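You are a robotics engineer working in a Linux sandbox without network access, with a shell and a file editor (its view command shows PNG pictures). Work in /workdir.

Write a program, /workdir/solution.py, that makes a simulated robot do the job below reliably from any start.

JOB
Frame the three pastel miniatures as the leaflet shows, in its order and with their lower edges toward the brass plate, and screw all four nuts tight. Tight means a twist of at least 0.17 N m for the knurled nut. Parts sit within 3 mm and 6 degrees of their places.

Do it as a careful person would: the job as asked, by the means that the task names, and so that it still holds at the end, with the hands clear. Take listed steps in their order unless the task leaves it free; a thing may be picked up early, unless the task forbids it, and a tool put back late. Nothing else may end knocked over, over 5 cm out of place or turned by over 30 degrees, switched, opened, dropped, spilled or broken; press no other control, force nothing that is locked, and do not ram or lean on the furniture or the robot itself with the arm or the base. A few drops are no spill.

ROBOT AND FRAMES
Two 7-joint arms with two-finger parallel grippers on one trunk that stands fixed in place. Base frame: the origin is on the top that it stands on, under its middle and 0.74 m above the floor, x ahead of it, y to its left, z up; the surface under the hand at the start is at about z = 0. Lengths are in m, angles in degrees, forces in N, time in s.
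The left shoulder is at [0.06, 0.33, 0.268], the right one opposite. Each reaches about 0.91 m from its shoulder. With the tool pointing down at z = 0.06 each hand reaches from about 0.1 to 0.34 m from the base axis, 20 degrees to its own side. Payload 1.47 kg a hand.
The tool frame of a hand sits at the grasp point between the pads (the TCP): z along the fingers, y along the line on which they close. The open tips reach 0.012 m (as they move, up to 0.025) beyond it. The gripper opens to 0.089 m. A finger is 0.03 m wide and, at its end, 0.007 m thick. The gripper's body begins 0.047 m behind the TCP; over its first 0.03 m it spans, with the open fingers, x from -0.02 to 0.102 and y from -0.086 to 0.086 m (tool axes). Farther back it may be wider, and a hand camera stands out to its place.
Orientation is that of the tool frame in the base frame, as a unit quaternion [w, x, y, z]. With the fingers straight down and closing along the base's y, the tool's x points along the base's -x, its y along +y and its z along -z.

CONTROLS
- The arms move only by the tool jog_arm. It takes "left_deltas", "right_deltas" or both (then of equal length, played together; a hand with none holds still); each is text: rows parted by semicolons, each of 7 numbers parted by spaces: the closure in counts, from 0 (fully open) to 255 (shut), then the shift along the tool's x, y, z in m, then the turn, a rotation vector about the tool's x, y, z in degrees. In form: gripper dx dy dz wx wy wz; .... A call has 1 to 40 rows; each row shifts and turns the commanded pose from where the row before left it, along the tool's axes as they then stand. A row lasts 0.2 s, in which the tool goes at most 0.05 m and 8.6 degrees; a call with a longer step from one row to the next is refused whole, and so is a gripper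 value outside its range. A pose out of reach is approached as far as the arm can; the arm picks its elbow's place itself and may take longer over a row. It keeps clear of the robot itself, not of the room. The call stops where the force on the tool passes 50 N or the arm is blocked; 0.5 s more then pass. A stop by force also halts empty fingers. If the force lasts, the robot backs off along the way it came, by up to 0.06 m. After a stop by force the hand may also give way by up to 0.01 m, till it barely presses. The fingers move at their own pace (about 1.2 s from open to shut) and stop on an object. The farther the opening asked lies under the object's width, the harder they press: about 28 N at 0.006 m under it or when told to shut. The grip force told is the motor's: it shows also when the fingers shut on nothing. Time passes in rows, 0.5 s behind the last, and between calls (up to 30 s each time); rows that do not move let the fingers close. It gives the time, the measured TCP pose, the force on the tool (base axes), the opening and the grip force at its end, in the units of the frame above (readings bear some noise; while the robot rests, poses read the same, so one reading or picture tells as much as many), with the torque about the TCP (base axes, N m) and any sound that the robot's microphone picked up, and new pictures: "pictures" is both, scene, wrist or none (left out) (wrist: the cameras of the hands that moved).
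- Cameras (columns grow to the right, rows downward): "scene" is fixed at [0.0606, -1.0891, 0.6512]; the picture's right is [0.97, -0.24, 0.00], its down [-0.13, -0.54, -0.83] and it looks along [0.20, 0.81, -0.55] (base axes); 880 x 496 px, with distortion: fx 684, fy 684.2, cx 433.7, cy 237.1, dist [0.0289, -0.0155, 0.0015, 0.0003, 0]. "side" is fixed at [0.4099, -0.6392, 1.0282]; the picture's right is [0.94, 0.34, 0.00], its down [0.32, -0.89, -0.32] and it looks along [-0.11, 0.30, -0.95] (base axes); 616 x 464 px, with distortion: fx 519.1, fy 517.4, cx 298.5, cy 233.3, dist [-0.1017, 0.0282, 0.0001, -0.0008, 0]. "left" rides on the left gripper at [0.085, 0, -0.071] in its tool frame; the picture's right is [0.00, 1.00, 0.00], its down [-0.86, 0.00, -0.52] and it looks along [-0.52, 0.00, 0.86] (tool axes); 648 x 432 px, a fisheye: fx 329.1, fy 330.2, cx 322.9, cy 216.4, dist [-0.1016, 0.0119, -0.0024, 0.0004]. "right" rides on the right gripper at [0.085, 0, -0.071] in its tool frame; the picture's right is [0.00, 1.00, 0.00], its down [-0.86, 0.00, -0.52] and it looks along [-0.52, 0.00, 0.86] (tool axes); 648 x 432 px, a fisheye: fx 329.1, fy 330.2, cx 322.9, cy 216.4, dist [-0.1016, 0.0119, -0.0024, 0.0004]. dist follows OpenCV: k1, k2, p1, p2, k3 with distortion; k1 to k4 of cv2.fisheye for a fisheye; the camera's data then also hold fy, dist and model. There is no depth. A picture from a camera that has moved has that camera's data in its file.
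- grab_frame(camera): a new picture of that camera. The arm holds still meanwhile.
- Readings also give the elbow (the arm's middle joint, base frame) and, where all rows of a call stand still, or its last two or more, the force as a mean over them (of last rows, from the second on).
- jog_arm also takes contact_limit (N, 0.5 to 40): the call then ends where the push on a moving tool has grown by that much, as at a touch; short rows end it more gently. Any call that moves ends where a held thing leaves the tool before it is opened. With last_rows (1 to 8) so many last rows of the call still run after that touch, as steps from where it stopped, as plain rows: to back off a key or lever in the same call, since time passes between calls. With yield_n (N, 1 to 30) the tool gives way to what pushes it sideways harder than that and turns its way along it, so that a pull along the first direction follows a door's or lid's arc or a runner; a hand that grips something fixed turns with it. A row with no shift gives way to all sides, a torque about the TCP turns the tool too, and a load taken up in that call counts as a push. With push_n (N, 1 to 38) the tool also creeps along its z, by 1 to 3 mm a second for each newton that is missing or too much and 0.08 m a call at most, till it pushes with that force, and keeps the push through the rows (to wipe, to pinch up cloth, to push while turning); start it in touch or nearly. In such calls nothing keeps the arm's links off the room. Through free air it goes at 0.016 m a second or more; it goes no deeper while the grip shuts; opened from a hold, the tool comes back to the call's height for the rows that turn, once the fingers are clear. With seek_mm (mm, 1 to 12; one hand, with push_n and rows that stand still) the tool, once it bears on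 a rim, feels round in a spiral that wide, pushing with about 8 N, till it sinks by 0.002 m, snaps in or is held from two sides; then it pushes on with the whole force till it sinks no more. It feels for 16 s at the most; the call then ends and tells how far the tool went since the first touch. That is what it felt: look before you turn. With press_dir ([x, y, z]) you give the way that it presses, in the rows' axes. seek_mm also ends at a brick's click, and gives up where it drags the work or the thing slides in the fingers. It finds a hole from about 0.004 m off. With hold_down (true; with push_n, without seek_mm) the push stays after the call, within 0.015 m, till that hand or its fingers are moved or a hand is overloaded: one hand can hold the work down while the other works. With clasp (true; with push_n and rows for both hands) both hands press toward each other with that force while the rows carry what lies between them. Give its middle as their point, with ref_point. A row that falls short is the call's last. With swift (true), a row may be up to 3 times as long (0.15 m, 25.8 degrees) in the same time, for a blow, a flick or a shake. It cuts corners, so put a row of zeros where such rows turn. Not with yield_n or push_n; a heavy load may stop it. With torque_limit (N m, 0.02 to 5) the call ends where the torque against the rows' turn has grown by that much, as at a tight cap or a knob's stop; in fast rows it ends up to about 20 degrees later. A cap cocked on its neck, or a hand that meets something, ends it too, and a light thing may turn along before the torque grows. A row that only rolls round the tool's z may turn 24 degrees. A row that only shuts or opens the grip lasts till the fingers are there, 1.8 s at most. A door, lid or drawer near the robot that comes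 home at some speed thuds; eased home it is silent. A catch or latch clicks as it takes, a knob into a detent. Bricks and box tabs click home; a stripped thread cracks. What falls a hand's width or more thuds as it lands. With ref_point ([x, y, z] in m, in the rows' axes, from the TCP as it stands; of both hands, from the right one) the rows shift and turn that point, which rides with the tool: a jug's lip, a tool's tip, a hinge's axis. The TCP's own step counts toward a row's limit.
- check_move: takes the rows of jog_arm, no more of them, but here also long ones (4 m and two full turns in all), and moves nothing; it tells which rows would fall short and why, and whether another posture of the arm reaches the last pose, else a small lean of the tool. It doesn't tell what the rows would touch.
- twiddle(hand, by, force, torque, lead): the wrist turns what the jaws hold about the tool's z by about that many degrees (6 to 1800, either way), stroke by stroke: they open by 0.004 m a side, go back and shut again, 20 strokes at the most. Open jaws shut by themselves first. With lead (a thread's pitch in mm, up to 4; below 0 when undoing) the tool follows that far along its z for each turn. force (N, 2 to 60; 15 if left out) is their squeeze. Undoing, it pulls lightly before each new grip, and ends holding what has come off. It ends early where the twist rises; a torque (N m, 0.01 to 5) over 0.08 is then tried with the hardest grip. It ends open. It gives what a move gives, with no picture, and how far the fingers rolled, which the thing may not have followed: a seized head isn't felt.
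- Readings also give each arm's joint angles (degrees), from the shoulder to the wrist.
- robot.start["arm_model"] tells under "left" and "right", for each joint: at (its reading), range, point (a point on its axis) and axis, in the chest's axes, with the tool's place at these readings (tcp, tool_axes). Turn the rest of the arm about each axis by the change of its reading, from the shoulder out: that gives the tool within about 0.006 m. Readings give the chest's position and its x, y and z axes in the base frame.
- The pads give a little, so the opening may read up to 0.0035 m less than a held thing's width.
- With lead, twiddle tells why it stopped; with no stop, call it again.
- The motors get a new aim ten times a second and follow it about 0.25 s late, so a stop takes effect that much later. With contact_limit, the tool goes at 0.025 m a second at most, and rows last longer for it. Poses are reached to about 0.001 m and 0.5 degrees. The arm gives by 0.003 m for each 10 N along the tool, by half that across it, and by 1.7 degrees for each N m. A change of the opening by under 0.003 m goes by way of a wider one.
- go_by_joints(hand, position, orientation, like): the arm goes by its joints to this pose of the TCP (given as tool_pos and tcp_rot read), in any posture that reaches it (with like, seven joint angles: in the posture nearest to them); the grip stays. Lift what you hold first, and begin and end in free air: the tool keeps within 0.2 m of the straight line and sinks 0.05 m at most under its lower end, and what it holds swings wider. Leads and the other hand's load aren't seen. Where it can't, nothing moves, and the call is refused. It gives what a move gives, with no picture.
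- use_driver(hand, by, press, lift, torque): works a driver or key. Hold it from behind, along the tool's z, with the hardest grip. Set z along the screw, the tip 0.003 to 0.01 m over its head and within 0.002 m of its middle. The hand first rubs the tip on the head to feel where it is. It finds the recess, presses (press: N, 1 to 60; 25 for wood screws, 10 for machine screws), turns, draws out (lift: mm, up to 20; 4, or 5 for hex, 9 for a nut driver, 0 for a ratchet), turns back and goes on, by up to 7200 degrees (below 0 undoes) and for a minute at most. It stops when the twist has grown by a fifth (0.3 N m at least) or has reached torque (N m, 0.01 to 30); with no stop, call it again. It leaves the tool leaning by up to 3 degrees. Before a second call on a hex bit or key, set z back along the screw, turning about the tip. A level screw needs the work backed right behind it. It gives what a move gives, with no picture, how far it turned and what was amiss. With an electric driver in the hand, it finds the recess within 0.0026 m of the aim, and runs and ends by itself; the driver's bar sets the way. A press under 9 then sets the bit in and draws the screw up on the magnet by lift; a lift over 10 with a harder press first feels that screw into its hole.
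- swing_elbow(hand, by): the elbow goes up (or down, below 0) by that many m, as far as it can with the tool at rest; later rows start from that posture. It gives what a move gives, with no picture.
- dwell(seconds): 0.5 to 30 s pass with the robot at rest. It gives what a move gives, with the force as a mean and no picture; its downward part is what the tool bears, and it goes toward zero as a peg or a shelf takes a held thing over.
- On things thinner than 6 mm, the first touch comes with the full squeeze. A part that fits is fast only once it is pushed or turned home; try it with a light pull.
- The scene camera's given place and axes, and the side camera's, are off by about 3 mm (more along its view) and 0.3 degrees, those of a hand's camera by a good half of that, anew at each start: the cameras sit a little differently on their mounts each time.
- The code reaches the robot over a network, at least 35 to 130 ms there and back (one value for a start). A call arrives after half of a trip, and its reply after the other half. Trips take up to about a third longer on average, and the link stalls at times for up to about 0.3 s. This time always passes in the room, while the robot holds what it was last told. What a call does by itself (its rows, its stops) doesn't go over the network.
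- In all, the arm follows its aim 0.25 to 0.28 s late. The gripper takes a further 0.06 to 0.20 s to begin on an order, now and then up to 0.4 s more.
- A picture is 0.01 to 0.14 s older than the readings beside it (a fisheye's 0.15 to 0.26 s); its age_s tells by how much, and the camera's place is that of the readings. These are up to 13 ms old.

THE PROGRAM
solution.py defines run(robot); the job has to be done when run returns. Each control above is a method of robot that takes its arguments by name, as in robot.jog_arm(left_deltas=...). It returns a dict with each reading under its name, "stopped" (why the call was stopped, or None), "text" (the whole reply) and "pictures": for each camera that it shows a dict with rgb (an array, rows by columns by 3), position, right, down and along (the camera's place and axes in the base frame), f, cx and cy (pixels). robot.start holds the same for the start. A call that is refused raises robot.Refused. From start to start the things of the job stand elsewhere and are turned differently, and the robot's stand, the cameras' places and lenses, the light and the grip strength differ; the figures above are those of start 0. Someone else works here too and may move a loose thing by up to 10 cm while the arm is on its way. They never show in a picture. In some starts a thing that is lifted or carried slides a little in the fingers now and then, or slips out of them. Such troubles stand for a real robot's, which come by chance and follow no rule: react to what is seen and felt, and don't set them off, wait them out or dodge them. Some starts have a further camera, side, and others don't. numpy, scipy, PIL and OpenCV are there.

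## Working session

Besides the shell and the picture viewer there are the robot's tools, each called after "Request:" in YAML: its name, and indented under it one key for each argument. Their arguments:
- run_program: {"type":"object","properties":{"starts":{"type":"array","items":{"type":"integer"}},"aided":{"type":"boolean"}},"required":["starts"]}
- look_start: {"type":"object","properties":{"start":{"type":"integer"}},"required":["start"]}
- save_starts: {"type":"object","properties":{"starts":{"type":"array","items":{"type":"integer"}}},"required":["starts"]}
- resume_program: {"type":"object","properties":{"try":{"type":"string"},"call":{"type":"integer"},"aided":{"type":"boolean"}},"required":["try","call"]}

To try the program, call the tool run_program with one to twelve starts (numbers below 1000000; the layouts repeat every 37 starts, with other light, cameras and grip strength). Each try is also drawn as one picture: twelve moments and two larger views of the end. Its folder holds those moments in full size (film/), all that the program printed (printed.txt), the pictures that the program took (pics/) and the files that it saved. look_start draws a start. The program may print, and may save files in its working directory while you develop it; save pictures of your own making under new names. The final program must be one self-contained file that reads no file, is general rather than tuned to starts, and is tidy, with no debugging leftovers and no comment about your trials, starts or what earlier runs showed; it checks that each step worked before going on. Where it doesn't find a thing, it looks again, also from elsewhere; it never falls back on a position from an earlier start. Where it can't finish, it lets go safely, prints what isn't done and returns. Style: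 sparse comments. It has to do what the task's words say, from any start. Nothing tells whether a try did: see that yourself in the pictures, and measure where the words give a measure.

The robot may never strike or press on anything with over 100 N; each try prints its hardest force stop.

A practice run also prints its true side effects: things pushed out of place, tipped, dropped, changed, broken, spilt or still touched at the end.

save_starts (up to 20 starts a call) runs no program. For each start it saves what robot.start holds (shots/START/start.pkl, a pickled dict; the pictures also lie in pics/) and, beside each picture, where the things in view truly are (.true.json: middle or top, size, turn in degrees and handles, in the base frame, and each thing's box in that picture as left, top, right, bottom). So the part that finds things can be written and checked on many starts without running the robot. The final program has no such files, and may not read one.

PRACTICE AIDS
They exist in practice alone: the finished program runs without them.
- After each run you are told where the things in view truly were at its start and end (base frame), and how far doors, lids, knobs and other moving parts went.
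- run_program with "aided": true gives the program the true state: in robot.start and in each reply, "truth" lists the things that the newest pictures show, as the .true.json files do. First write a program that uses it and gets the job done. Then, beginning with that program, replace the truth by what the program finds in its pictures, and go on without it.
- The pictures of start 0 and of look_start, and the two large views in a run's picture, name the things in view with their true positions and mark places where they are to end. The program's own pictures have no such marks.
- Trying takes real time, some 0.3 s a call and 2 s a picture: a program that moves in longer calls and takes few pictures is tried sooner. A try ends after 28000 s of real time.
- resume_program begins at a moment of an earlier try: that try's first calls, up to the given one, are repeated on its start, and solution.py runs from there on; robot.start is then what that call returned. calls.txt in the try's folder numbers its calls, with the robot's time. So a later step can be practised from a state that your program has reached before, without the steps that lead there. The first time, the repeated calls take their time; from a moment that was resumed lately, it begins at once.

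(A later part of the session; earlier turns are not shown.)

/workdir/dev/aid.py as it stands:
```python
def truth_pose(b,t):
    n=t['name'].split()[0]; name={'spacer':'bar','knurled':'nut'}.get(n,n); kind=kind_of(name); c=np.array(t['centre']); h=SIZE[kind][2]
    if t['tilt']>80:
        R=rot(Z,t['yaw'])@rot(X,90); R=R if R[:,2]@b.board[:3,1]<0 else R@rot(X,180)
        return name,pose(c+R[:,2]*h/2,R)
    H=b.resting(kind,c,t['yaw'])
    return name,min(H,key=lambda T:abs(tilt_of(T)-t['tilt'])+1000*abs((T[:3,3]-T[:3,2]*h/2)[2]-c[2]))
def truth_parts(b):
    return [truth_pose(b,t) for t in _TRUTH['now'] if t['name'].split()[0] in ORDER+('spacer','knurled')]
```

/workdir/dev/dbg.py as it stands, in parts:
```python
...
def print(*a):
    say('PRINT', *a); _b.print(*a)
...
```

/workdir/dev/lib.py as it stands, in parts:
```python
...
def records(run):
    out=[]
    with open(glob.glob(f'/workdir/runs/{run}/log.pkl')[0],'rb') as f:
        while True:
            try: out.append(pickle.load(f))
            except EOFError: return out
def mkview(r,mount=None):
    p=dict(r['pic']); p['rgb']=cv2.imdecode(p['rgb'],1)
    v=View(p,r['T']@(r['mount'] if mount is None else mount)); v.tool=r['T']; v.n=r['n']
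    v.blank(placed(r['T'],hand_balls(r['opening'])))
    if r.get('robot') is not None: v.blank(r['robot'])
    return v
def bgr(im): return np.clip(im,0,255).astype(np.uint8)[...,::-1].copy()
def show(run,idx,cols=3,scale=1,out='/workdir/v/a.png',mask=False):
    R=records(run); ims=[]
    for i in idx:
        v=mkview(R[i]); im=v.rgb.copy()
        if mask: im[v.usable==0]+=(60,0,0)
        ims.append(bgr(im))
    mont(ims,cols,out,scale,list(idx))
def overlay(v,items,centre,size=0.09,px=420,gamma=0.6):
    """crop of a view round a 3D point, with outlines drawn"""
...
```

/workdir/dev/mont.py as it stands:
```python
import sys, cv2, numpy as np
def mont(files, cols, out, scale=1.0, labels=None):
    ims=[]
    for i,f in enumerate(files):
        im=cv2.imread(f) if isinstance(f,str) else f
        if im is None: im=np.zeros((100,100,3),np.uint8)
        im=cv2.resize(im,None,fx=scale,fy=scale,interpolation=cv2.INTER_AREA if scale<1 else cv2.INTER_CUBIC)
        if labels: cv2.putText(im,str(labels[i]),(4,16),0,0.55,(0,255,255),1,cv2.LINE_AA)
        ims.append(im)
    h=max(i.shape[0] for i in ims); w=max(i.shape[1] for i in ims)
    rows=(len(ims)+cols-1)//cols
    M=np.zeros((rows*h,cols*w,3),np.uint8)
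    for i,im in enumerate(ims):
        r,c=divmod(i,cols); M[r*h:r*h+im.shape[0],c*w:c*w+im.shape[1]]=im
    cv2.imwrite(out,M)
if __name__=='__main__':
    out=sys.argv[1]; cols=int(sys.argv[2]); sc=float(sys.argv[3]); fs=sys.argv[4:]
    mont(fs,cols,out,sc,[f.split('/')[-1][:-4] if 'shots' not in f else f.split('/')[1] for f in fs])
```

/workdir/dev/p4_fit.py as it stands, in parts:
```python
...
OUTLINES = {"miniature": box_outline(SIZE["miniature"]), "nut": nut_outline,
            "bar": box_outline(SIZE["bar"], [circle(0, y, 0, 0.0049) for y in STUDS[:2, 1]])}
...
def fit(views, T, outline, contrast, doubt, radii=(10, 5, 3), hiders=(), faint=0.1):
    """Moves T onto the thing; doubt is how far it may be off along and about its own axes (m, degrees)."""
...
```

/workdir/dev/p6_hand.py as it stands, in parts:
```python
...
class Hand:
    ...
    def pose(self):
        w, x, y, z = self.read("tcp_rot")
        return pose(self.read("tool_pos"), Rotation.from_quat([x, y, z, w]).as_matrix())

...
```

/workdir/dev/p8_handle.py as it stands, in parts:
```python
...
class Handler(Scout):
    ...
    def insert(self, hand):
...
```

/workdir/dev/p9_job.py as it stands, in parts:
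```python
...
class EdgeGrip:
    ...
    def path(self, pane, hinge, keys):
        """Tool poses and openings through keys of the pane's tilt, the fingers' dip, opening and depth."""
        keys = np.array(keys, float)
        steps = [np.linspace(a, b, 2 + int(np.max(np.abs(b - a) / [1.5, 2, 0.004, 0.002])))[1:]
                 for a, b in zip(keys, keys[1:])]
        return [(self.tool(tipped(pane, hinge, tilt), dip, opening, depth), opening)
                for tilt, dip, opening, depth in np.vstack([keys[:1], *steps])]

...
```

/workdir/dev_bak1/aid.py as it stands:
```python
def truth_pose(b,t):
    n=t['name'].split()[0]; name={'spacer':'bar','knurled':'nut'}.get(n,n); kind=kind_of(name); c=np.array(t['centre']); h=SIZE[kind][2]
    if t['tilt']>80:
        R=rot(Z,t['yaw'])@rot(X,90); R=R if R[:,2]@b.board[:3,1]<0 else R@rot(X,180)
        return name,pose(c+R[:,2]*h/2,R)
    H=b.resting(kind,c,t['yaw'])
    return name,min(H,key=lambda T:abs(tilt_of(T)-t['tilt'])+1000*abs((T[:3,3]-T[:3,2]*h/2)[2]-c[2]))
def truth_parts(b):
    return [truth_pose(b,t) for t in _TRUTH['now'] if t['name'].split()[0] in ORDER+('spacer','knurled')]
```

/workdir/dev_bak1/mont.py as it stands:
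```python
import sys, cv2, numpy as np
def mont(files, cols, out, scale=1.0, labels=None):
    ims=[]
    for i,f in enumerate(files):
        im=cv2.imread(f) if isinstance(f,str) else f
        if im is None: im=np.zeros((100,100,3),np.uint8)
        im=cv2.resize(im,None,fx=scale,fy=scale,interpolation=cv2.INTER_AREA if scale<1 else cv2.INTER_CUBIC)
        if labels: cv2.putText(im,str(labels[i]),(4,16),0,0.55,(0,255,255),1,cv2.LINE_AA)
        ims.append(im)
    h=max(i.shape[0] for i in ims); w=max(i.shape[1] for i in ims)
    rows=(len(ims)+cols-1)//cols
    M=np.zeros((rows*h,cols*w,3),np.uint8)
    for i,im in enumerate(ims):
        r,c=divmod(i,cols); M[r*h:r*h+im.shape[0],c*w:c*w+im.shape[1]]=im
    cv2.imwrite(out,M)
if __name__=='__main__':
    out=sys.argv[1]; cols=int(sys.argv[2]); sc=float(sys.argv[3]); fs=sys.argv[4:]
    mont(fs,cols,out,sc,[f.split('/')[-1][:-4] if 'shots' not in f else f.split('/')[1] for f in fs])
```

```bash
cd /workdir; ls runs/025_start5 runs/025_start5/film; sed -n 1,120p runs/025_start5/log.txt | cut -c1-220; cat runs/025_start5/printed.txt | head -30
```

```text
runs/025_start5:
calls.txt
film
film.png
log.pkl
log.txt
pics
printed.txt
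solution.py
state_49.pkl

runs/025_start5/film:
00_0s.png
01_38s.png
02_77s.png
03_116s.png
04_164s.png
05_234s.png
06_291s.png
07_403s.png
08_555s.png
09_688s.png
10_805s.png
11_933s.png
    r go_ #1 9s [ 0.1824 -0.7275  0.2941] o0.0888 F [0.2, 0.0, 0.4] [-87 -13  12 120   5  72  73]   swing<go<<genexpr><park
    r go_ #2 12s [-0.1654 -0.7197  0.2797] o0.0888 F [0.3, 0.2, 0.4] [-118   -6   -2  114    0   71    0]   swing<go<<genexpr><park
    l go_ #3 14s [ 0.5907 -0.2173  0.1342] o0.0886 F [-0.5, -0.1, 0.4] [ 46  63  -2  38   3  66 -88]   swing<go<look_at<calibrate
    view 0 l look<look_at<calibrate<survey<assemble
    l go_ #6 16s [ 0.5217 -0.1707  0.1864] o0.0886 F [0.3, 0.2, 0.3] [ 47  48   0  54   0  78 -71]   swing<go<look_at<calibrate
    view 1 l look<look_at<calibrate<survey<assemble
    l go_ #9 20s [ 0.5187 -0.1955  0.1187] o0.0886 F [0.7, 0.0, -0.7] [49 56  0 51  0 73  0]   swing<go<look_at<calibrate
    view 2 l look<look_at<calibrate<survey<assemble
    l go_ #12 23s [ 0.5381 -0.2444  0.1803] o0.0886 F [-0.5, 0.9, 0.5] [50 56  0 44 -1 68 72]   swing<go<look_at<calibrate
    view 3 l look<look_at<calibrate<survey<assemble
    l go_ #15 26s [ 0.4949 -0.2228  0.1372] o0.0886 F [0.8, -0.9, 0.4] [ 52  58  -1  44   1  78 114]   swing<go<look_at<calibrate
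    view 4 l look<look_at<calibrate<survey<assemble
    l go_ #18 31s [ 0.287  -0.0337  0.1979] o0.0886 F [0.2, 0.3, -1.0] [ 56  -6   2 129   0  57 136]   swing<go<look_at<<genexpr>
    view 5 l look<look_at<<genexpr><tour<survey
    l go_ #21 33s [ 0.1752 -0.2046  0.1952] o0.0886 F [-0.2, -0.1, -0.8] [ 76   9   2 116  -1  44 136]   swing<go<look_at<<genexpr>
    view 6 l look<look_at<<genexpr><tour<survey
    l go_ #24 38s [ 0.1378 -0.1131  0.2801] o0.0886 F [1.0, -0.9, 0.0] [ 80  -5   0 114   0  71   0]   swing<go<<genexpr><park
    r go_ #25 41s [ 0.3503 -0.7484  0.2153] o0.0888 F [0.4, -0.6, -0.3] [-54   8  -1 109   0  63  69]   swing<go<look_at<calibrate
   !! r go_by_joints go_by_joints was refused: it found no way there; nothing moved swing<go<look_at<calibrate o 0.0888 [ 0.3503 -0.7484  0.2153]
    r go_ #26 44s [ 0.607  -0.2354  0.1372] o0.0888 F [0.5, 0.6, 0.6] [-20  25  34 104 -16  56 149]   swing<go<look_at<calibrate
    view 7 r look<look_at<calibrate<survey<assemble
   !! r go_by_joints go_by_joints was refused: it found no way there; nothing moved swing<go<look_at<calibrate o 0.0888 [ 0.607  -0.2354  0.1372]
    r go_ #29 49s [ 0.5032 -0.1726  0.1859] o0.0888 F [0.5, -0.1, 0.0] [-16   4  36 121  -2  56  79]   swing<go<look_at<calibrate
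    view 8 r look<look_at<calibrate<survey<assemble
    r go_ #32 52s [ 0.5102 -0.2362  0.1183] o0.0888 F [0.5, 0.6, 0.5] [  7   7   4 128  -1  45   0]   swing<go<look_at<calibrate
    view 9 r look<look_at<calibrate<survey<assemble
    r go_ #35 56s [ 0.5824 -0.2856  0.1852] o0.0888 F [0.2, 0.1, 0.3] [  3  12   2 109   0  59 -77]   swing<go<look_at<calibrate
    view 10 r look<look_at<calibrate<survey<assemble
    r go_ #38 59s [ 0.5465 -0.2093  0.1377] o0.0888 F [0.1, -0.4, 0.1] [   9   12    5  118   -2   50 -137]   swing<go<look_at<calibrate
    view 11 r look<look_at<calibrate<survey<assemble
    r go_ #41 63s [ 0.416  -0.3807  0.1966] o0.0888 F [-0.6, -0.6, 0.1] [  -6  -19   -2  142    0   58 -136]   swing<go<look_at<<genexpr>
    view 12 r look<look_at<<genexpr><tour<survey
    r go_ #44 66s [ 0.5672 -0.6233  0.1965] o0.0888 F [-0.4, 0.0, -0.3] [ -30   24    0   91    0   66 -136]   swing<go<look_at<<genexpr>
    view 13 r look<look_at<<genexpr><tour<survey
    r go_ #47 70s [ 0.7442 -0.4541  0.1972] o0.0888 F [-0.1, -0.5, 1.1] [-10  57  -1  36   0  87 -46]   swing<go<look_at<<genexpr>
    view 14 r look<look_at<<genexpr><tour<survey
  loose moo[ 456 -360   16] bir[ 341 -183   15] sun[ 311 -325   11]t8 bar[ 735 -401   17] bar[ 805 -407   17] nut[ 693 -572   18] nut[ 643 -375   18] nut[ 617 -577   18] nut[ 546 -544    8]
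  pane found True off [-0.2 -0.8  0. ] yaw -135/45 tilt 0/0
PANE [ 0.57  0.05  0.   -0.    0.    0.04] BOARD [ 0.61 -0.12  0.    0.    0.   -0.14] True
CHECKPOINT 49 surveyed
MOUNT sunset
    r jog #50 77s [ 0.7441 -0.4542  0.1972] o0.0760 F [-0.1, -0.4, 0.5]    follow<open<reach_for<take
    r go_ #51 80s [ 0.5024 -0.5185  0.345 ] o0.0760 F [-0.4, 0.6, -0.1] [-23  -2  -6 102  12  78 -68]   swing<go<reach_for<take
    r go_ #52 82s [ 0.3038 -0.3316  0.1708] o0.0760 F [0.5, -0.7, -0.3] [-10 -52   5 168  12  59 -86]   swing<go<reach_for<take
    r go_ #53 83s [ 0.3038 -0.3312  0.111 ] o0.0760 F [0.4, -0.4, -0.3] [ -8 -43   5 174  14  44 -87]   swing<go<reach_for<take
    view 15 r look<take<mount<assemble
    r jog #56 85s [ 0.3515 -0.346   0.1245] o0.0760 F [-0.7, 0.2, 1.3]    follow<move<sidestep<take
    view 16 r look<take<mount<assemble
  located sunset off [-0.5 -0.5  0.1] yaw -17/-17 tilt 7/7
  loose moo[ 456 -360   16] bir[ 341 -183   15] sun[ 311 -324   11]t7 bar[ 735 -401   17] bar[ 805 -407   17] nut[ 693 -572   18] nut[ 643 -375   18] nut[ 617 -577   18] nut[ 546 -544    8]
    r jog #59 88s [ 0.3511 -0.3456  0.1245] o0.0760 F [-0.3, 0.0, 0.1]    follow<open<take
    r jog #60 89s [ 0.3054 -0.3283  0.0593] o0.0760 F [0.9, 0.3, -0.1]    follow<move<take
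    view 17 r look<take<mount<assemble
  located sunset off [-0.3 -0.5  0.3] yaw -17/-17 tilt 7/7
    r jog #63 92s [ 0.3069 -0.328   0.0575] o0.0760 F [-0.5, 0.4, -0.4]    follow<move<take
    r jog #64 95s [ 0.309  -0.3262  0.0322] o0.0760 F [0.5, 0.2, -0.1]    feel<take<mount
    r jog #65 97s [ 0.309  -0.3262  0.0324] o0.0541 F [-0.2, -0.5, 0.2]    follow<open<take
    r jog #66 99s [ 0.3079 -0.3266  0.1118] o0.0541 F [-0.3, -0.1, -1.8]    follow<move<take
TOOK sunset right 0 0.5 True
  > insert
   !! r jog_arm the sunset slipped out of the fingers follow<move<carry<line_up o 0.0438 [ 0.5021 -0.1739  0.1075]
TROUBLE in insert the sunset slipped out of the fingers
PRINT Trying again: the sunset slipped out of the fingers.
  > look_round
    r go_ #68 103s [ 0.5017 -0.1742  0.1073] o0.0438 F [0.1, 0.8, 0.2] [ -4  10  24 127  -6  44 -21] stopped (right hand): the held thing left the tool; the commanded pose is now the measured one  swing<go<look_from<<gen
    r go_ #69 104s [ 0.4556 -0.1503  0.1372] o0.0438 F [-0.2, 0.1, -0.5] [ -3   1  27 132   0  47 -20]   swing<go<look_from<<genexpr>
    view 18 r look<look_from<<genexpr><look_round<mount
    r go_ #72 108s [ 0.4823 -0.2643  0.1363] o0.0438 F [0.7, -0.1, 0.5] [  -9   -1   18  134    0   47 -126]   swing<go<look_from<<genexpr>
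    view 19 r look<look_from<<genexpr><look_round<mount
    r go_ #75 112s [ 0.5052 -0.2892  0.1364] o0.0438 F [-0.5, 0.6, -0.4] [-10   3  15 130  -1  47 -39]   swing<go<look_from<<genexpr>
    view 20 r look<look_from<<genexpr><look_round<mount
  loose moo[ 456 -360   16] bir[ 341 -183   16] bar[ 735 -401   17] bar[ 805 -407   17] nut[ 693 -572   18] nut[ 643 -375   18] nut[ 617 -577   18] nut[ 546 -544    8]
    r go_ #78 116s [ 0.3042 -0.715   0.2062] o0.0438 F [0.2, -0.6, -0.1] [-39  -1 -18 122  -1  59 -19]   swing<go<<genexpr><park
    r go_ #79 119s [-0.1654 -0.7199  0.2798] o0.0438 F [-0.4, 0.4, 0.2] [-119   -5    0  114    0   71    0]   swing<go<<genexpr><park
    l go_ #80 120s [ 0.2901 -0.0158  0.2168] o0.0886 F [0.1, 0.9, -0.1] [ 56 -10   1 129   0  60 -46]   swing<go<look_at<<genexpr>
    view 21 l look<look_at<<genexpr><tour<search<find
    l go_ #83 123s [ 0.1773 -0.1845  0.2114] o0.0886 F [-0.3, 0.1, -0.4] [ 64   4  14 119  -2  46   2]   swing<go<look_at<<genexpr>
    view 22 l look<look_at<<genexpr><tour<search<find
    l go_ #86 126s [ 0.1375 -0.1132  0.2801] o0.0886 F [0.1, -0.7, -0.2] [ 76  -6   4 115   0  71   0]   swing<go<<genexpr><park
    r go_ #87 128s [ 0.2458 -0.6902  0.2506] o0.0438 F [0.1, -0.5, -1.0] [-62 -13  -1 127   0  66  68]   swing<go<look_at<<genexpr>
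    r go_ #88 130s [ 0.4157 -0.3648  0.2159] o0.0438 F [-0.2, 0.2, -0.9] [ -7 -21   1 140   1  61 135]   swing<go<look_at<<genexpr>
    view 23 r look<look_at<<genexpr><tour<search<find
    r go_ #91 134s [ 0.5693 -0.6032  0.2164] o0.0438 F [-0.6, 0.1, -0.5] [-26  22  -2  91   1  68  91]   swing<go<look_at<<genexpr>
    view 24 r look<look_at<<genexpr><tour<search<find
    r go_ #94 138s [ 0.7132 -0.4333  0.2119] o0.0438 F [0.2, 1.0, -0.1] [-37  35  39  82 -26  59 105]   swing<go<look_at<<genexpr>
    view 25 r look<look_at<<genexpr><tour<search<find
  loose moo[ 456 -360   16] bir[ 342 -183   16] bar[ 735 -401   16] bar[ 805 -407   16] nut[ 694 -573   18] nut[ 643 -376   18] nut[ 618 -578   18] nut[ 546 -545    8]
    r go_ #97 144s [ 0.3029 -0.8335  0.2394] o0.0438 F [0.2, 0.8, -0.7] [-78  15  18  99 -12  64  52]   swing<go<<genexpr><park
    r go_ #98 146s [-0.1666 -0.7194  0.28  ] o0.0438 F [0.4, 1.4, 0.2] [-120   -5    0  114    0   71    0]   swing<go<<genexpr><park
    l go_ #99 148s [ 0.0678 -0.1429  0.1115] o0.0886 F [-0.3, 0.7, 0.0] [ 79   4  10 137  -2  27   1]   swing<go<look_at<<genexpr>
    view 26 l look<look_at<<genexpr><tour<search<find
    l go_ #102 150s [ 0.1728 -0.0552  0.1207] o0.0886 F [0.4, 1.1, -0.9] [ 70  -4   4 141   1  43   0]   swing<go<look_at<<genexpr>
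    view 27 l look<look_at<<genexpr><tour<search<find
    l go_ #105 153s [ 0.1379 -0.1132  0.2805] o0.0886 F [0.2, 0.1, 0.7] [ 72  -6   8 114   1  71  -1]   swing<go<<genexpr><park
    r go_ #106 154s [ 0.1541 -0.7809  0.2243] o0.0438 F [-0.9, 0.7, 0.1] [-92   1  16 116  -5  66 -31]   swing<go<look_at<<genexpr>
    r go_ #107 156s [ 0.4371 -0.5995  0.1733] o0.0438 F [0.4, -0.4, -0.6] [-66   6  34 120 -10  60 -62]   swing<go<look_at<<genexpr>
    r go_ #108 157s [ 0.5203 -0.2638  0.1365] o0.0438 F [0.3, 0.0, 0.0] [-35  11  46 122 -15  54 -93]   swing<go<look_at<<genexpr>
   !! r go_by_joints go_by_joints was refused: it found no way there; nothing moved swing<go<look_at<<genexpr> o 0.0438 [ 0.5203 -0.2638  0.1365]
    r go_ #109 160s [0.3436 0.0454 0.1198] o0.0438 F [0.3, 0.9, -0.3] [ -18   32   77  123  -38   56 -110]   swing<go<look_at<<genexpr>
    view 28 r look<look_at<<genexpr><tour<search<find
    r go_ #112 162s [0.3445 0.0447 0.1595] o0.0438 F [0.4, 0.7, 0.8] [ -24   29   84  121  -34   60 -113]   swing<go<look_at<<genexpr>
    r go_ #113 164s [ 0.359  -0.1394  0.1023] o0.0438 F [-0.1, -0.6, -0.7] [  -4    0   45  138  -17   57 -126]   swing<go<look_at<<genexpr>
    r go_ #114 166s [ 0.3411 -0.2257  0.1595] o0.0438 F [0.4, -0.8, -0.2] [  22  -29   -1  156    0   53 -139]   swing<go<look_at<<genexpr>
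    r go_ #115 167s [ 0.3411 -0.2257  0.1197] o0.0438 F [-0.1, -0.4, -0.1] [  22  -24   -1  160   -1   44 -139]   swing<go<look_at<<genexpr>
    view 29 r look<look_at<<genexpr><tour<search<find
    r go_ #118 169s [ 0.4702 -0.0941  0.1194] o0.0438 F [-0.7, 0.3, -0.5] [  27    9    4  125   -1   46 -137]   swing<go<look_at<<genexpr>
    view 30 r look<look_at<<genexpr><tour<search<find
    r go_ #121 177s [ 0.3561 -0.4431  0.1198] o0.0438 F [-0.4, 0.3, -0.2] [-23 -20   2 156   1  44 138]   swing<go<look_at<<genexpr>
    view 31 r look<look_at<<genexpr><tour<search<find
    r go_ #124 180s [ 0.4616 -0.32    0.1198] o0.0438 F [-0.1, 0.6, -0.4] [ -1  -3   2 140   0  43 138]   swing<go<look_at<<genexpr>
    view 32 r look<look_at<<genexpr><tour<search<find
    r go_ #127 184s [ 0.5835 -0.1863  0.1195] o0.0438 F [-0.8, 0.3, 0.6] [ 16  21   0 108   0  51 138]   swing<go<look_at<<genexpr>
    view 33 r look<look_at<<genexpr><tour<search<find
    r go_ #130 187s [ 0.4694 -0.5541  0.1193] o0.0438 F [-0.5, 0.4, -0.2] [-28   8   0 126   0  46  94]   swing<go<look_at<<genexpr>
    view 34 r look<look_at<<genexpr><tour<search<find
   !! r go_by_joints go_by_joints was refused: it found no way there; nothing moved swing<go<look_at<<genexpr> o 0.0438 [ 0.4696 -0.5541  0.1194]
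    r go_ #133 189s [ 0.5746 -0.4361  0.1194] o0.0438 F [0.5, 0.5, 0.9] [-41  20  32 113 -14  50 104]   swing<go<look_at<<genexpr>
    view 35 r look<look_at<<genexpr><tour<search<find
    r go_ #136 192s [ 0.6934 -0.3078  0.1193] o0.0438 F [-0.1, -0.3, 0.0] [-20  42  30  81 -22  63 105]   swing<go<look_at<<genexpr>
    view 36 r look<look_at<<genexpr><tour<search<find
Trying again: the sunset slipped out of the fingers.
Trying again: no loose sunset is to be seen.
Trying again: no loose sunset is to be seen.
Trying again: no loose sunset is to be seen.
Trying again: no loose sunset is to be seen.
Trying again: no loose sunset is to be seen.
Trying again: no loose sunset is to be seen.
Trying again: no loose sunset is to be seen.
Trying again: no loose sunset is to be seen.
Trying again: no loose sunset is to be seen.
Stopped: the sunset could not be put in.
```

```bash
cd /workdir/runs; for d in 024_* 025_*; do echo $d $(stat -c '%y' $d/solution.py | cut -c12-19) $(stat -c '%y' $d/log.txt | cut -c12-19) $(stat -c '%y' $d/film.png | cut -c12-19) $(tail -1 $d/log.txt); done; grep -c "view " 025_start0/log.txt 025_start5/log.txt; grep -E "CHECKPOINT|twi" 025_start0/log.txt | cut -c1-150; tail -5 025_start0/calls.txt | cut -c1-200; ls -l --time-style=full-iso 025_start0/pics | awk '{print $7,$9}' | grep png | awk 'NR%6==0' | cut -c1-8,19-
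```

```text
024_start10 20:51:17 20:52:52 00:00:00 CHECKPOINT 50 surveyed
024_start12 20:51:16 20:52:54 00:00:00 CHECKPOINT 49 surveyed
024_start15 20:51:16 20:52:54 00:00:00 CHECKPOINT 50 surveyed
024_start20 20:50:50 20:52:35 00:00:00 CHECKPOINT 50 surveyed
024_start23 20:50:49 20:52:33 00:00:00 CHECKPOINT 49 surveyed
024_start26 20:51:19 20:52:58 00:00:00 CHECKPOINT 49 surveyed
024_start3 20:50:50 20:52:37 00:00:00 CHECKPOINT 50 surveyed
024_start33 20:51:49 20:53:17 00:00:00 CHECKPOINT 50 surveyed
024_start35 20:50:48 20:52:32 00:00:00 CHECKPOINT 49 surveyed
024_start6 20:51:46 20:53:19 00:00:00 CHECKPOINT 50 surveyed
025_start0 21:05:24 21:30:55 00:00:00 END real 1528s
025_start5 21:05:24 21:20:17 00:00:00 END real 889s
025_start0/log.txt:86
025_start5/log.txt:192
CHECKPOINT 50 surveyed
CHECKPOINT 79 mounted sunset
CHECKPOINT 111 mounted birch
CHECKPOINT 140 mounted moonlight
CHECKPOINT 170 mounted bar
CHECKPOINT 200 mounted bar
CHECKPOINT 228 pane held
CHECKPOINT 264 mounted pane
    r twi #292 500s [ 0.3824 -0.1318  0.0725] o0.0375 F [0.8, 0.2, 0.1]   {'fingers rolled': 900.0, 'strokes': 6} tighten<screw_on<mount
    r twi #293 562s [ 0.3818 -0.1316  0.0702] o0.0381 F [0.2, -0.8, -0.3]   {'fingers rolled': 900.0, 'strokes': 6} tighten<screw_on<mount
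    r twi #294 589s [ 0.3815 -0.1312  0.0691] o0.0381 F [0.2, -0.4, 0.0]   {'fingers rolled': 360.0, 'strokes': 3} tighten<screw_on<mount
    r twi #295 609s [ 0.3814 -0.1312  0.0691] o0.0381 F [-0.2, -0.2, 0.1]  the twist at the wrist rose to the torque asked for {'fingers rolled': 16.0
CHECKPOINT 296 mounted nut
    r twi #324 707s [ 0.4726 -0.3686  0.0723] o0.0378 F [-0.1, 0.6, 0.6]   {'fingers rolled': 900.0, 'strokes': 6} tighten<screw_on<mount
    r twi #325 769s [ 0.4724 -0.3692  0.0691] o0.0378 F [0.2, 0.8, -0.2]   {'fingers rolled': 900.0, 'strokes': 6} tighten<screw_on<mount
    r twi #326 797s [ 0.4718 -0.3683  0.0683] o0.0378 F [-0.2, 0.2, 0.0]   {'fingers rolled': 360.0, 'strokes': 3} tighten<screw_on<mount
    r twi #327 810s [ 0.472  -0.3684  0.0682] o0.0378 F [0.0, 0.0, -0.7]  the twist at the wrist rose to the torque asked for {'fingers rolled': 1.0, 
CHECKPOINT 328 mounted nut
    r twi #356 910s [ 0.3783 -0.3682  0.0728] o0.0380 F [0.4, 0.7, -0.5]   {'fingers rolled': 900.0, 'strokes': 7} tighten<screw_on<mount
    r twi #357 974s [ 0.3777 -0.3684  0.0708] o0.0380 F [0.4, 0.4, 0.0]   {'fingers rolled': 900.0, 'strokes': 7} tighten<screw_on<mount
    r twi #358 1003s [ 0.3777 -0.3692  0.0695] o0.0380 F [0.0, 0.8, -0.6]   {'fingers rolled': 360.0, 'strokes': 4} tighten<screw_on<mount
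    r twi #359 1015s [ 0.3772 -0.3695  0.0694] o0.0380 F [-0.2, -0.1, 0.2]  the twist at the wrist rose to the torque asked for {'fingers rolled': 10.
CHECKPOINT 360 mounted nut
    r twi #452 1216s [ 0.4704 -0.1318  0.0738] o0.0380 F [0.7, 0.2, 0.6]   {'fingers rolled': 900.0, 'strokes': 6} tighten<screw_on<mount
    r twi #453 1277s [ 0.4701 -0.1317  0.0717] o0.0380 F [0.0, 0.1, -0.6]   {'fingers rolled': 900.0, 'strokes': 6} tighten<screw_on<mount
    r twi #454 1305s [ 0.47   -0.132   0.0706] o0.0380 F [0.8, -0.4, -0.6]   {'fingers rolled': 360.0, 'strokes': 3} tighten<screw_on<mount
    r twi #455 1318s [ 0.4701 -0.1319  0.0706] o0.0380 F [0.7, 0.4, 0.1]  the twist at the wrist rose to the torque asked for {'fingers rolled': 10.0,
CHECKPOINT 456 mounted nut
454 1305.2 s twiddle
455 1317.8 s twiddle
456 1319.2 s jog_arm
457 1321.5 s go_by_joints
458 1325.1 s go_by_joints
00:00:00 009_left.png
00:00:00 034_right.png
00:00:00 057_right.png
00:00:00 087_right.png
00:00:00 121_right.png
00:00:00 154_right.png
00:00:00 187_right.png
00:00:00 220_right.png
00:00:00 271_right.png
00:00:00 315_right.png
00:00:00 358_right.png
00:00:00 397_right.png
00:00:00 441_right.png
00:00:00 472_right.png
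00:00:00 498_right.png
```

```bash
cd /workdir; python3 -c "
import sys; sys.path.insert(0,'dev')
from lib import *
show('025_start5',[18,19,20,33],cols=2,scale=1)
R=records('025_start5'); print([t for t in R[19]['truth'] if 'sunset' in t['name']]); print(R[19]['frame'])
"
```

```text
[{'name': 'sunset miniature', 'centre': [0.473, -0.211, 0.031], 'size': [0.054, 0.076, 0.011], 'yaw': -38.0, 'tilt': 0, 'foot_top_z': [0.025, 0.036]}]
[[ 0.708  0.706 -0.     0.55 ]
 [-0.706  0.708  0.    -0.228]
 [ 0.    -0.     1.     0.025]
 [ 0.     0.     0.     1.   ]]
```

View /workdir/v/a.png

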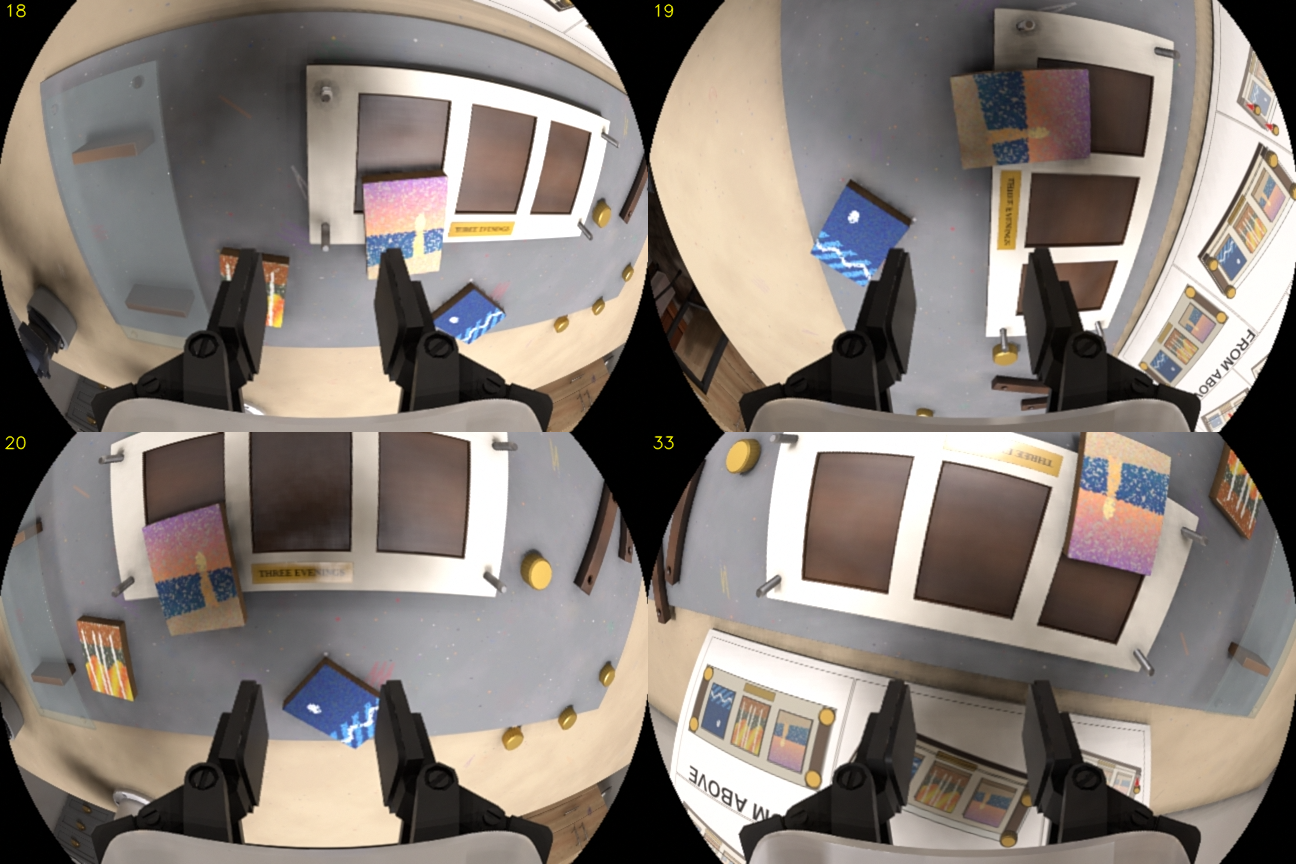

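```bash
cd /workdir; grep -E "view .*(line_up|watch|lay_down)|gauged|watched|TOOK|TROUBLE|NOT SIT" runs/025_start0/log.txt | cut -c1-170; sed -n 1,12p dev/aid.py; cat dev/mont.py
```

```text
TOOK sunset right -15 2.5 True
    view 18 r look<line_up<insert<mount
  gauged [ 0.81  0.17 -0.04  0.05  0.17 -0.1 ] off [ 0.6 -0.1  0.3] yaw -90/-90 tilt 0/0
    view 19 r look<line_up<insert<mount
  gauged [ 2.89  0.03 -2.33 -0.15 -1.69  0.12] off [ 0.1 -3.4 -1.8] yaw -90/-90 tilt 1/0
TOOK birch right 0 0.5 True
    view 24 r look<line_up<insert<mount
  gauged [ 0.09 -0.34  0.82  0.31 -0.01 -0.07] off [-0.3  0.   0.3] yaw -90/-90 tilt 0/0
    view 25 r look<line_up<insert<mount
  gauged [ 0.05  0.01 -0.09 -0.17 -0.02 -0.03] off [-0.4 -0.3  0.1] yaw -90/-90 tilt 0/0
  NOT SITTING sunset off [-1.1 -4.1 -1.5] yaw -90/-90 tilt 0/3
TOOK moonlight right 0 0.5 True
    view 31 r look<line_up<insert<mount
  gauged [ 0.09 -0.43 -0.01  0.04 -0.02 -0.03] off [ 0.  -0.2  0. ] yaw -90/-90 tilt 0/0
    view 32 r look<line_up<insert<mount
  gauged [ 0.03 -0.09 -0.11 -0.08  0.   -0.03] off [-0.8 -0.4 -0.4] yaw -90/-90 tilt 0/0
TOOK bar right 0 0.5 True
    view 37 r look<line_up<insert<mount
  gauged [ 0.12  0.05 -0.04 -0.35  0.   -0.16] off [-0.4  0.1  0.1] yaw -91/90 tilt 0/0
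    view 38 r look<line_up<insert<mount
  gauged [-0.04 -0.32 -0.51 -0.42  0.02  0.04] off [-0.4  0.5 -0.3] yaw -90/90 tilt 0/0
TOOK bar right 0 0.5 True
    view 43 r look<line_up<insert<mount
  gauged [ 0.13 -0.74  0.23 -0.68  0.01 -0.07] off [-0.2 -0.2 -0.7] yaw -90/-90 tilt 1/0
    view 44 r look<line_up<insert<mount
  gauged [ 0.02  0.04  0.08  0.05 -0.03 -0.03] off [-0.4 -0.1 -0.2] yaw -90/-90 tilt 0/1
TOOK pane left 20
    view 49 r look<look_from<<genexpr><watch_pane<lay_pane
    view 50 r look<look_from<<genexpr><watch_pane<lay_pane
  watched [ 0.07 12.45 -1.82 -0.18 -0.43 -0.15] off [10.7  0.3 -3.3] yaw -90/-91 tilt 12/13
    view 51 r look<look_from<<genexpr><watch_pane<lay_pane
    view 52 r look<look_from<<genexpr><watch_pane<lay_pane
  watched [ -0.22 -12.11  -0.21  -0.28   0.05  -0.9 ] off [-1.2  0.6 -1. ] yaw -91/-91 tilt 12/13
TOOK nut right 0 0.5 True
    view 56 r look<line_up<screw_on<mount
  gauged [-0.62 -0.08  0.7   0.01 -0.04 -0.  ] off [ 0.3  0.  -0.1] yaw -90/-7 tilt 0/0
    view 57 r look<line_up<screw_on<mount
  gauged [ 0.09 -0.03  0.12 -0.01 -0.13  0.  ] off [-0.3  0.9 -0.1] yaw -90/-7 tilt 0/0
TOOK nut right 0 0.5 True
    view 61 r look<line_up<screw_on<mount
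  gauged [-0.35 -0.12 -0.45  0.01 -0.4  -0.  ] off [0.1 0.7 0.3] yaw -90/-167 tilt 0/0
    view 62 r look<line_up<screw_on<mount
  gauged [ 0.05 -0.04  0.06 -0.01  0.05 -0.  ] off [ 0.2 -0.1  0.2] yaw -90/-167 tilt 0/0
TOOK nut right 0 0.5 True
    view 66 r look<line_up<screw_on<mount
  gauged [-0.63 -0.11 -0.12  0.02 -0.42 -0.  ] off [-0.7 -0.1 -0. ] yaw -90/-120 tilt 1/0
    view 67 r look<line_up<screw_on<mount
  gauged [-0.2  -0.02 -0.18  0.01  0.06 -0.  ] off [-0.1  0.5  0.1] yaw -90/-121 tilt 0/1
TOOK nut right -15 1.7 False
    view 71 r look<lay_down<mount<assemble
  gauged [-0.16 -0.92  0.58  0.06 -0.06 -0.  ] off [ 0.3 -0.3  0.2] yaw -0/130 tilt 0/0
TOOK nut right 0 0.5 True
    view 75 r look<line_up<screw_on<mount
  gauged [ 0.26 -0.1  -0.51  0.02 -0.15  0.  ] off [ 0.1 -0.2  0.8] yaw -90/41 tilt 0/0
    view 76 r look<line_up<screw_on<mount
  gauged [-0.02 -0.03 -0.04  0.03  0.07 -0.  ] off [-0.8  0.8  0.6] yaw -91/40 tilt 0/0
TROUBLE in screw_on the frame cannot be made out
    view 77 r look<lay_down<empty_hands<mount
  gauged [ 0.12  0.02  0.14 -0.    0.28 -0.  ] off [-0.2  0.2  1. ] yaw 0/130 tilt 0/0
TOOK nut right 0 0.5 True
    view 84 r look<line_up<screw_on<mount
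  gauged [ 0.15 -0.09 -0.6   0.01 -0.22 -0.  ] off [-0.4  0.4  0.7] yaw -91/38 tilt 0/0
    view 85 r look<line_up<screw_on<mount
  gauged [-0.09 -0.03 -0.09  0.01 -0.07  0.  ] off [ 0.1  0.8 -0.3] yaw -91/38 tilt 0/0
def truth_pose(b,t):
    n=t['name'].split()[0]; name={'spacer':'bar','knurled':'nut'}.get(n,n); kind=kind_of(name); c=np.array(t['centre']); h=SIZE[kind][2]
    if t['tilt']>80:
        R=rot(Z,t['yaw'])@rot(X,90); R=R if R[:,2]@b.board[:3,1]<0 else R@rot(X,180)
        return name,pose(c+R[:,2]*h/2,R)
    H=b.resting(kind,c,t['yaw'])
    return name,min(H,key=lambda T:abs(tilt_of(T)-t['tilt'])+1000*abs((T[:3,3]-T[:3,2]*h/2)[2]-c[2]))
def truth_parts(b):
    return [truth_pose(b,t) for t in _TRUTH['now'] if t['name'].split()[0] in ORDER+('spacer','knurled')]
import sys, cv2, numpy as np
def mont(files, cols, out, scale=1.0, labels=None):
    ims=[]
    for i,f in enumerate(files):
        im=cv2.imread(f) if isinstance(f,str) else f
        if im is None: im=np.zeros((100,100,3),np.uint8)
        im=cv2.resize(im,None,fx=scale,fy=scale,interpolation=cv2.INTER_AREA if scale<1 else cv2.INTER_CUBIC)
        if labels: cv2.putText(im,str(labels[i]),(4,16),0,0.55,(0,255,255),1,cv2.LINE_AA)
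        ims.append(im)
    h=max(i.shape[0] for i in ims); w=max(i.shape[1] for i in ims)
    rows=(len(ims)+cols-1)//cols
    M=np.zeros((rows*h,cols*w,3),np.uint8)
    for i,im in enumerate(ims):
        r,c=divmod(i,cols); M[r*h:r*h+im.shape[0],c*w:c*w+im.shape[1]]=im
    cv2.imwrite(out,M)
if __name__=='__main__':
    out=sys.argv[1]; cols=int(sys.argv[2]); sc=float(sys.argv[3]); fs=sys.argv[4:]
    mont(fs,cols,out,sc,[f.split('/')[-1][:-4] if 'shots' not in f else f.split('/')[1] for f in fs])
```

```bash
cd /workdir; cat > dev/t_g.py <<'E'
from lib import *
R=records('025_start0')
ims=[]
for i in (18,19):
    v=mkview(R[i]); T=R[i]['T']@R[i]['hold']; T2=R[i]['T']@R[i+1]['hold'] if R[i+1]['load'] else T@pose([0.00289,0,-0.00233])
    ims.append(overlay(v,[(T,OUTLINES['miniature'],(0,255,0)),(T2,OUTLINES['miniature'],(0,0,255))],T[:3,3],0.1,600,0.8))
    print(fit([v],T,OUTLINES['miniature'],other_colour,[0,0,0,0,0,0],(3,))[1],fit([v],T2,OUTLINES['miniature'],other_colour,[0,0,0,0,0,0],(3,))[1])
for i in (49,50,76):
    ims.append(bgr(mkview(R[i]).rgb))
ims.append(bgr(mkview(R[75]).rgb))
mont(ims,2,'/workdir/v/a.png')
E
cd dev; python3 t_g.py
```

```text
0.6335068006425606 0.8593005870734838
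0.813953488372093 0.3640216915452386
```

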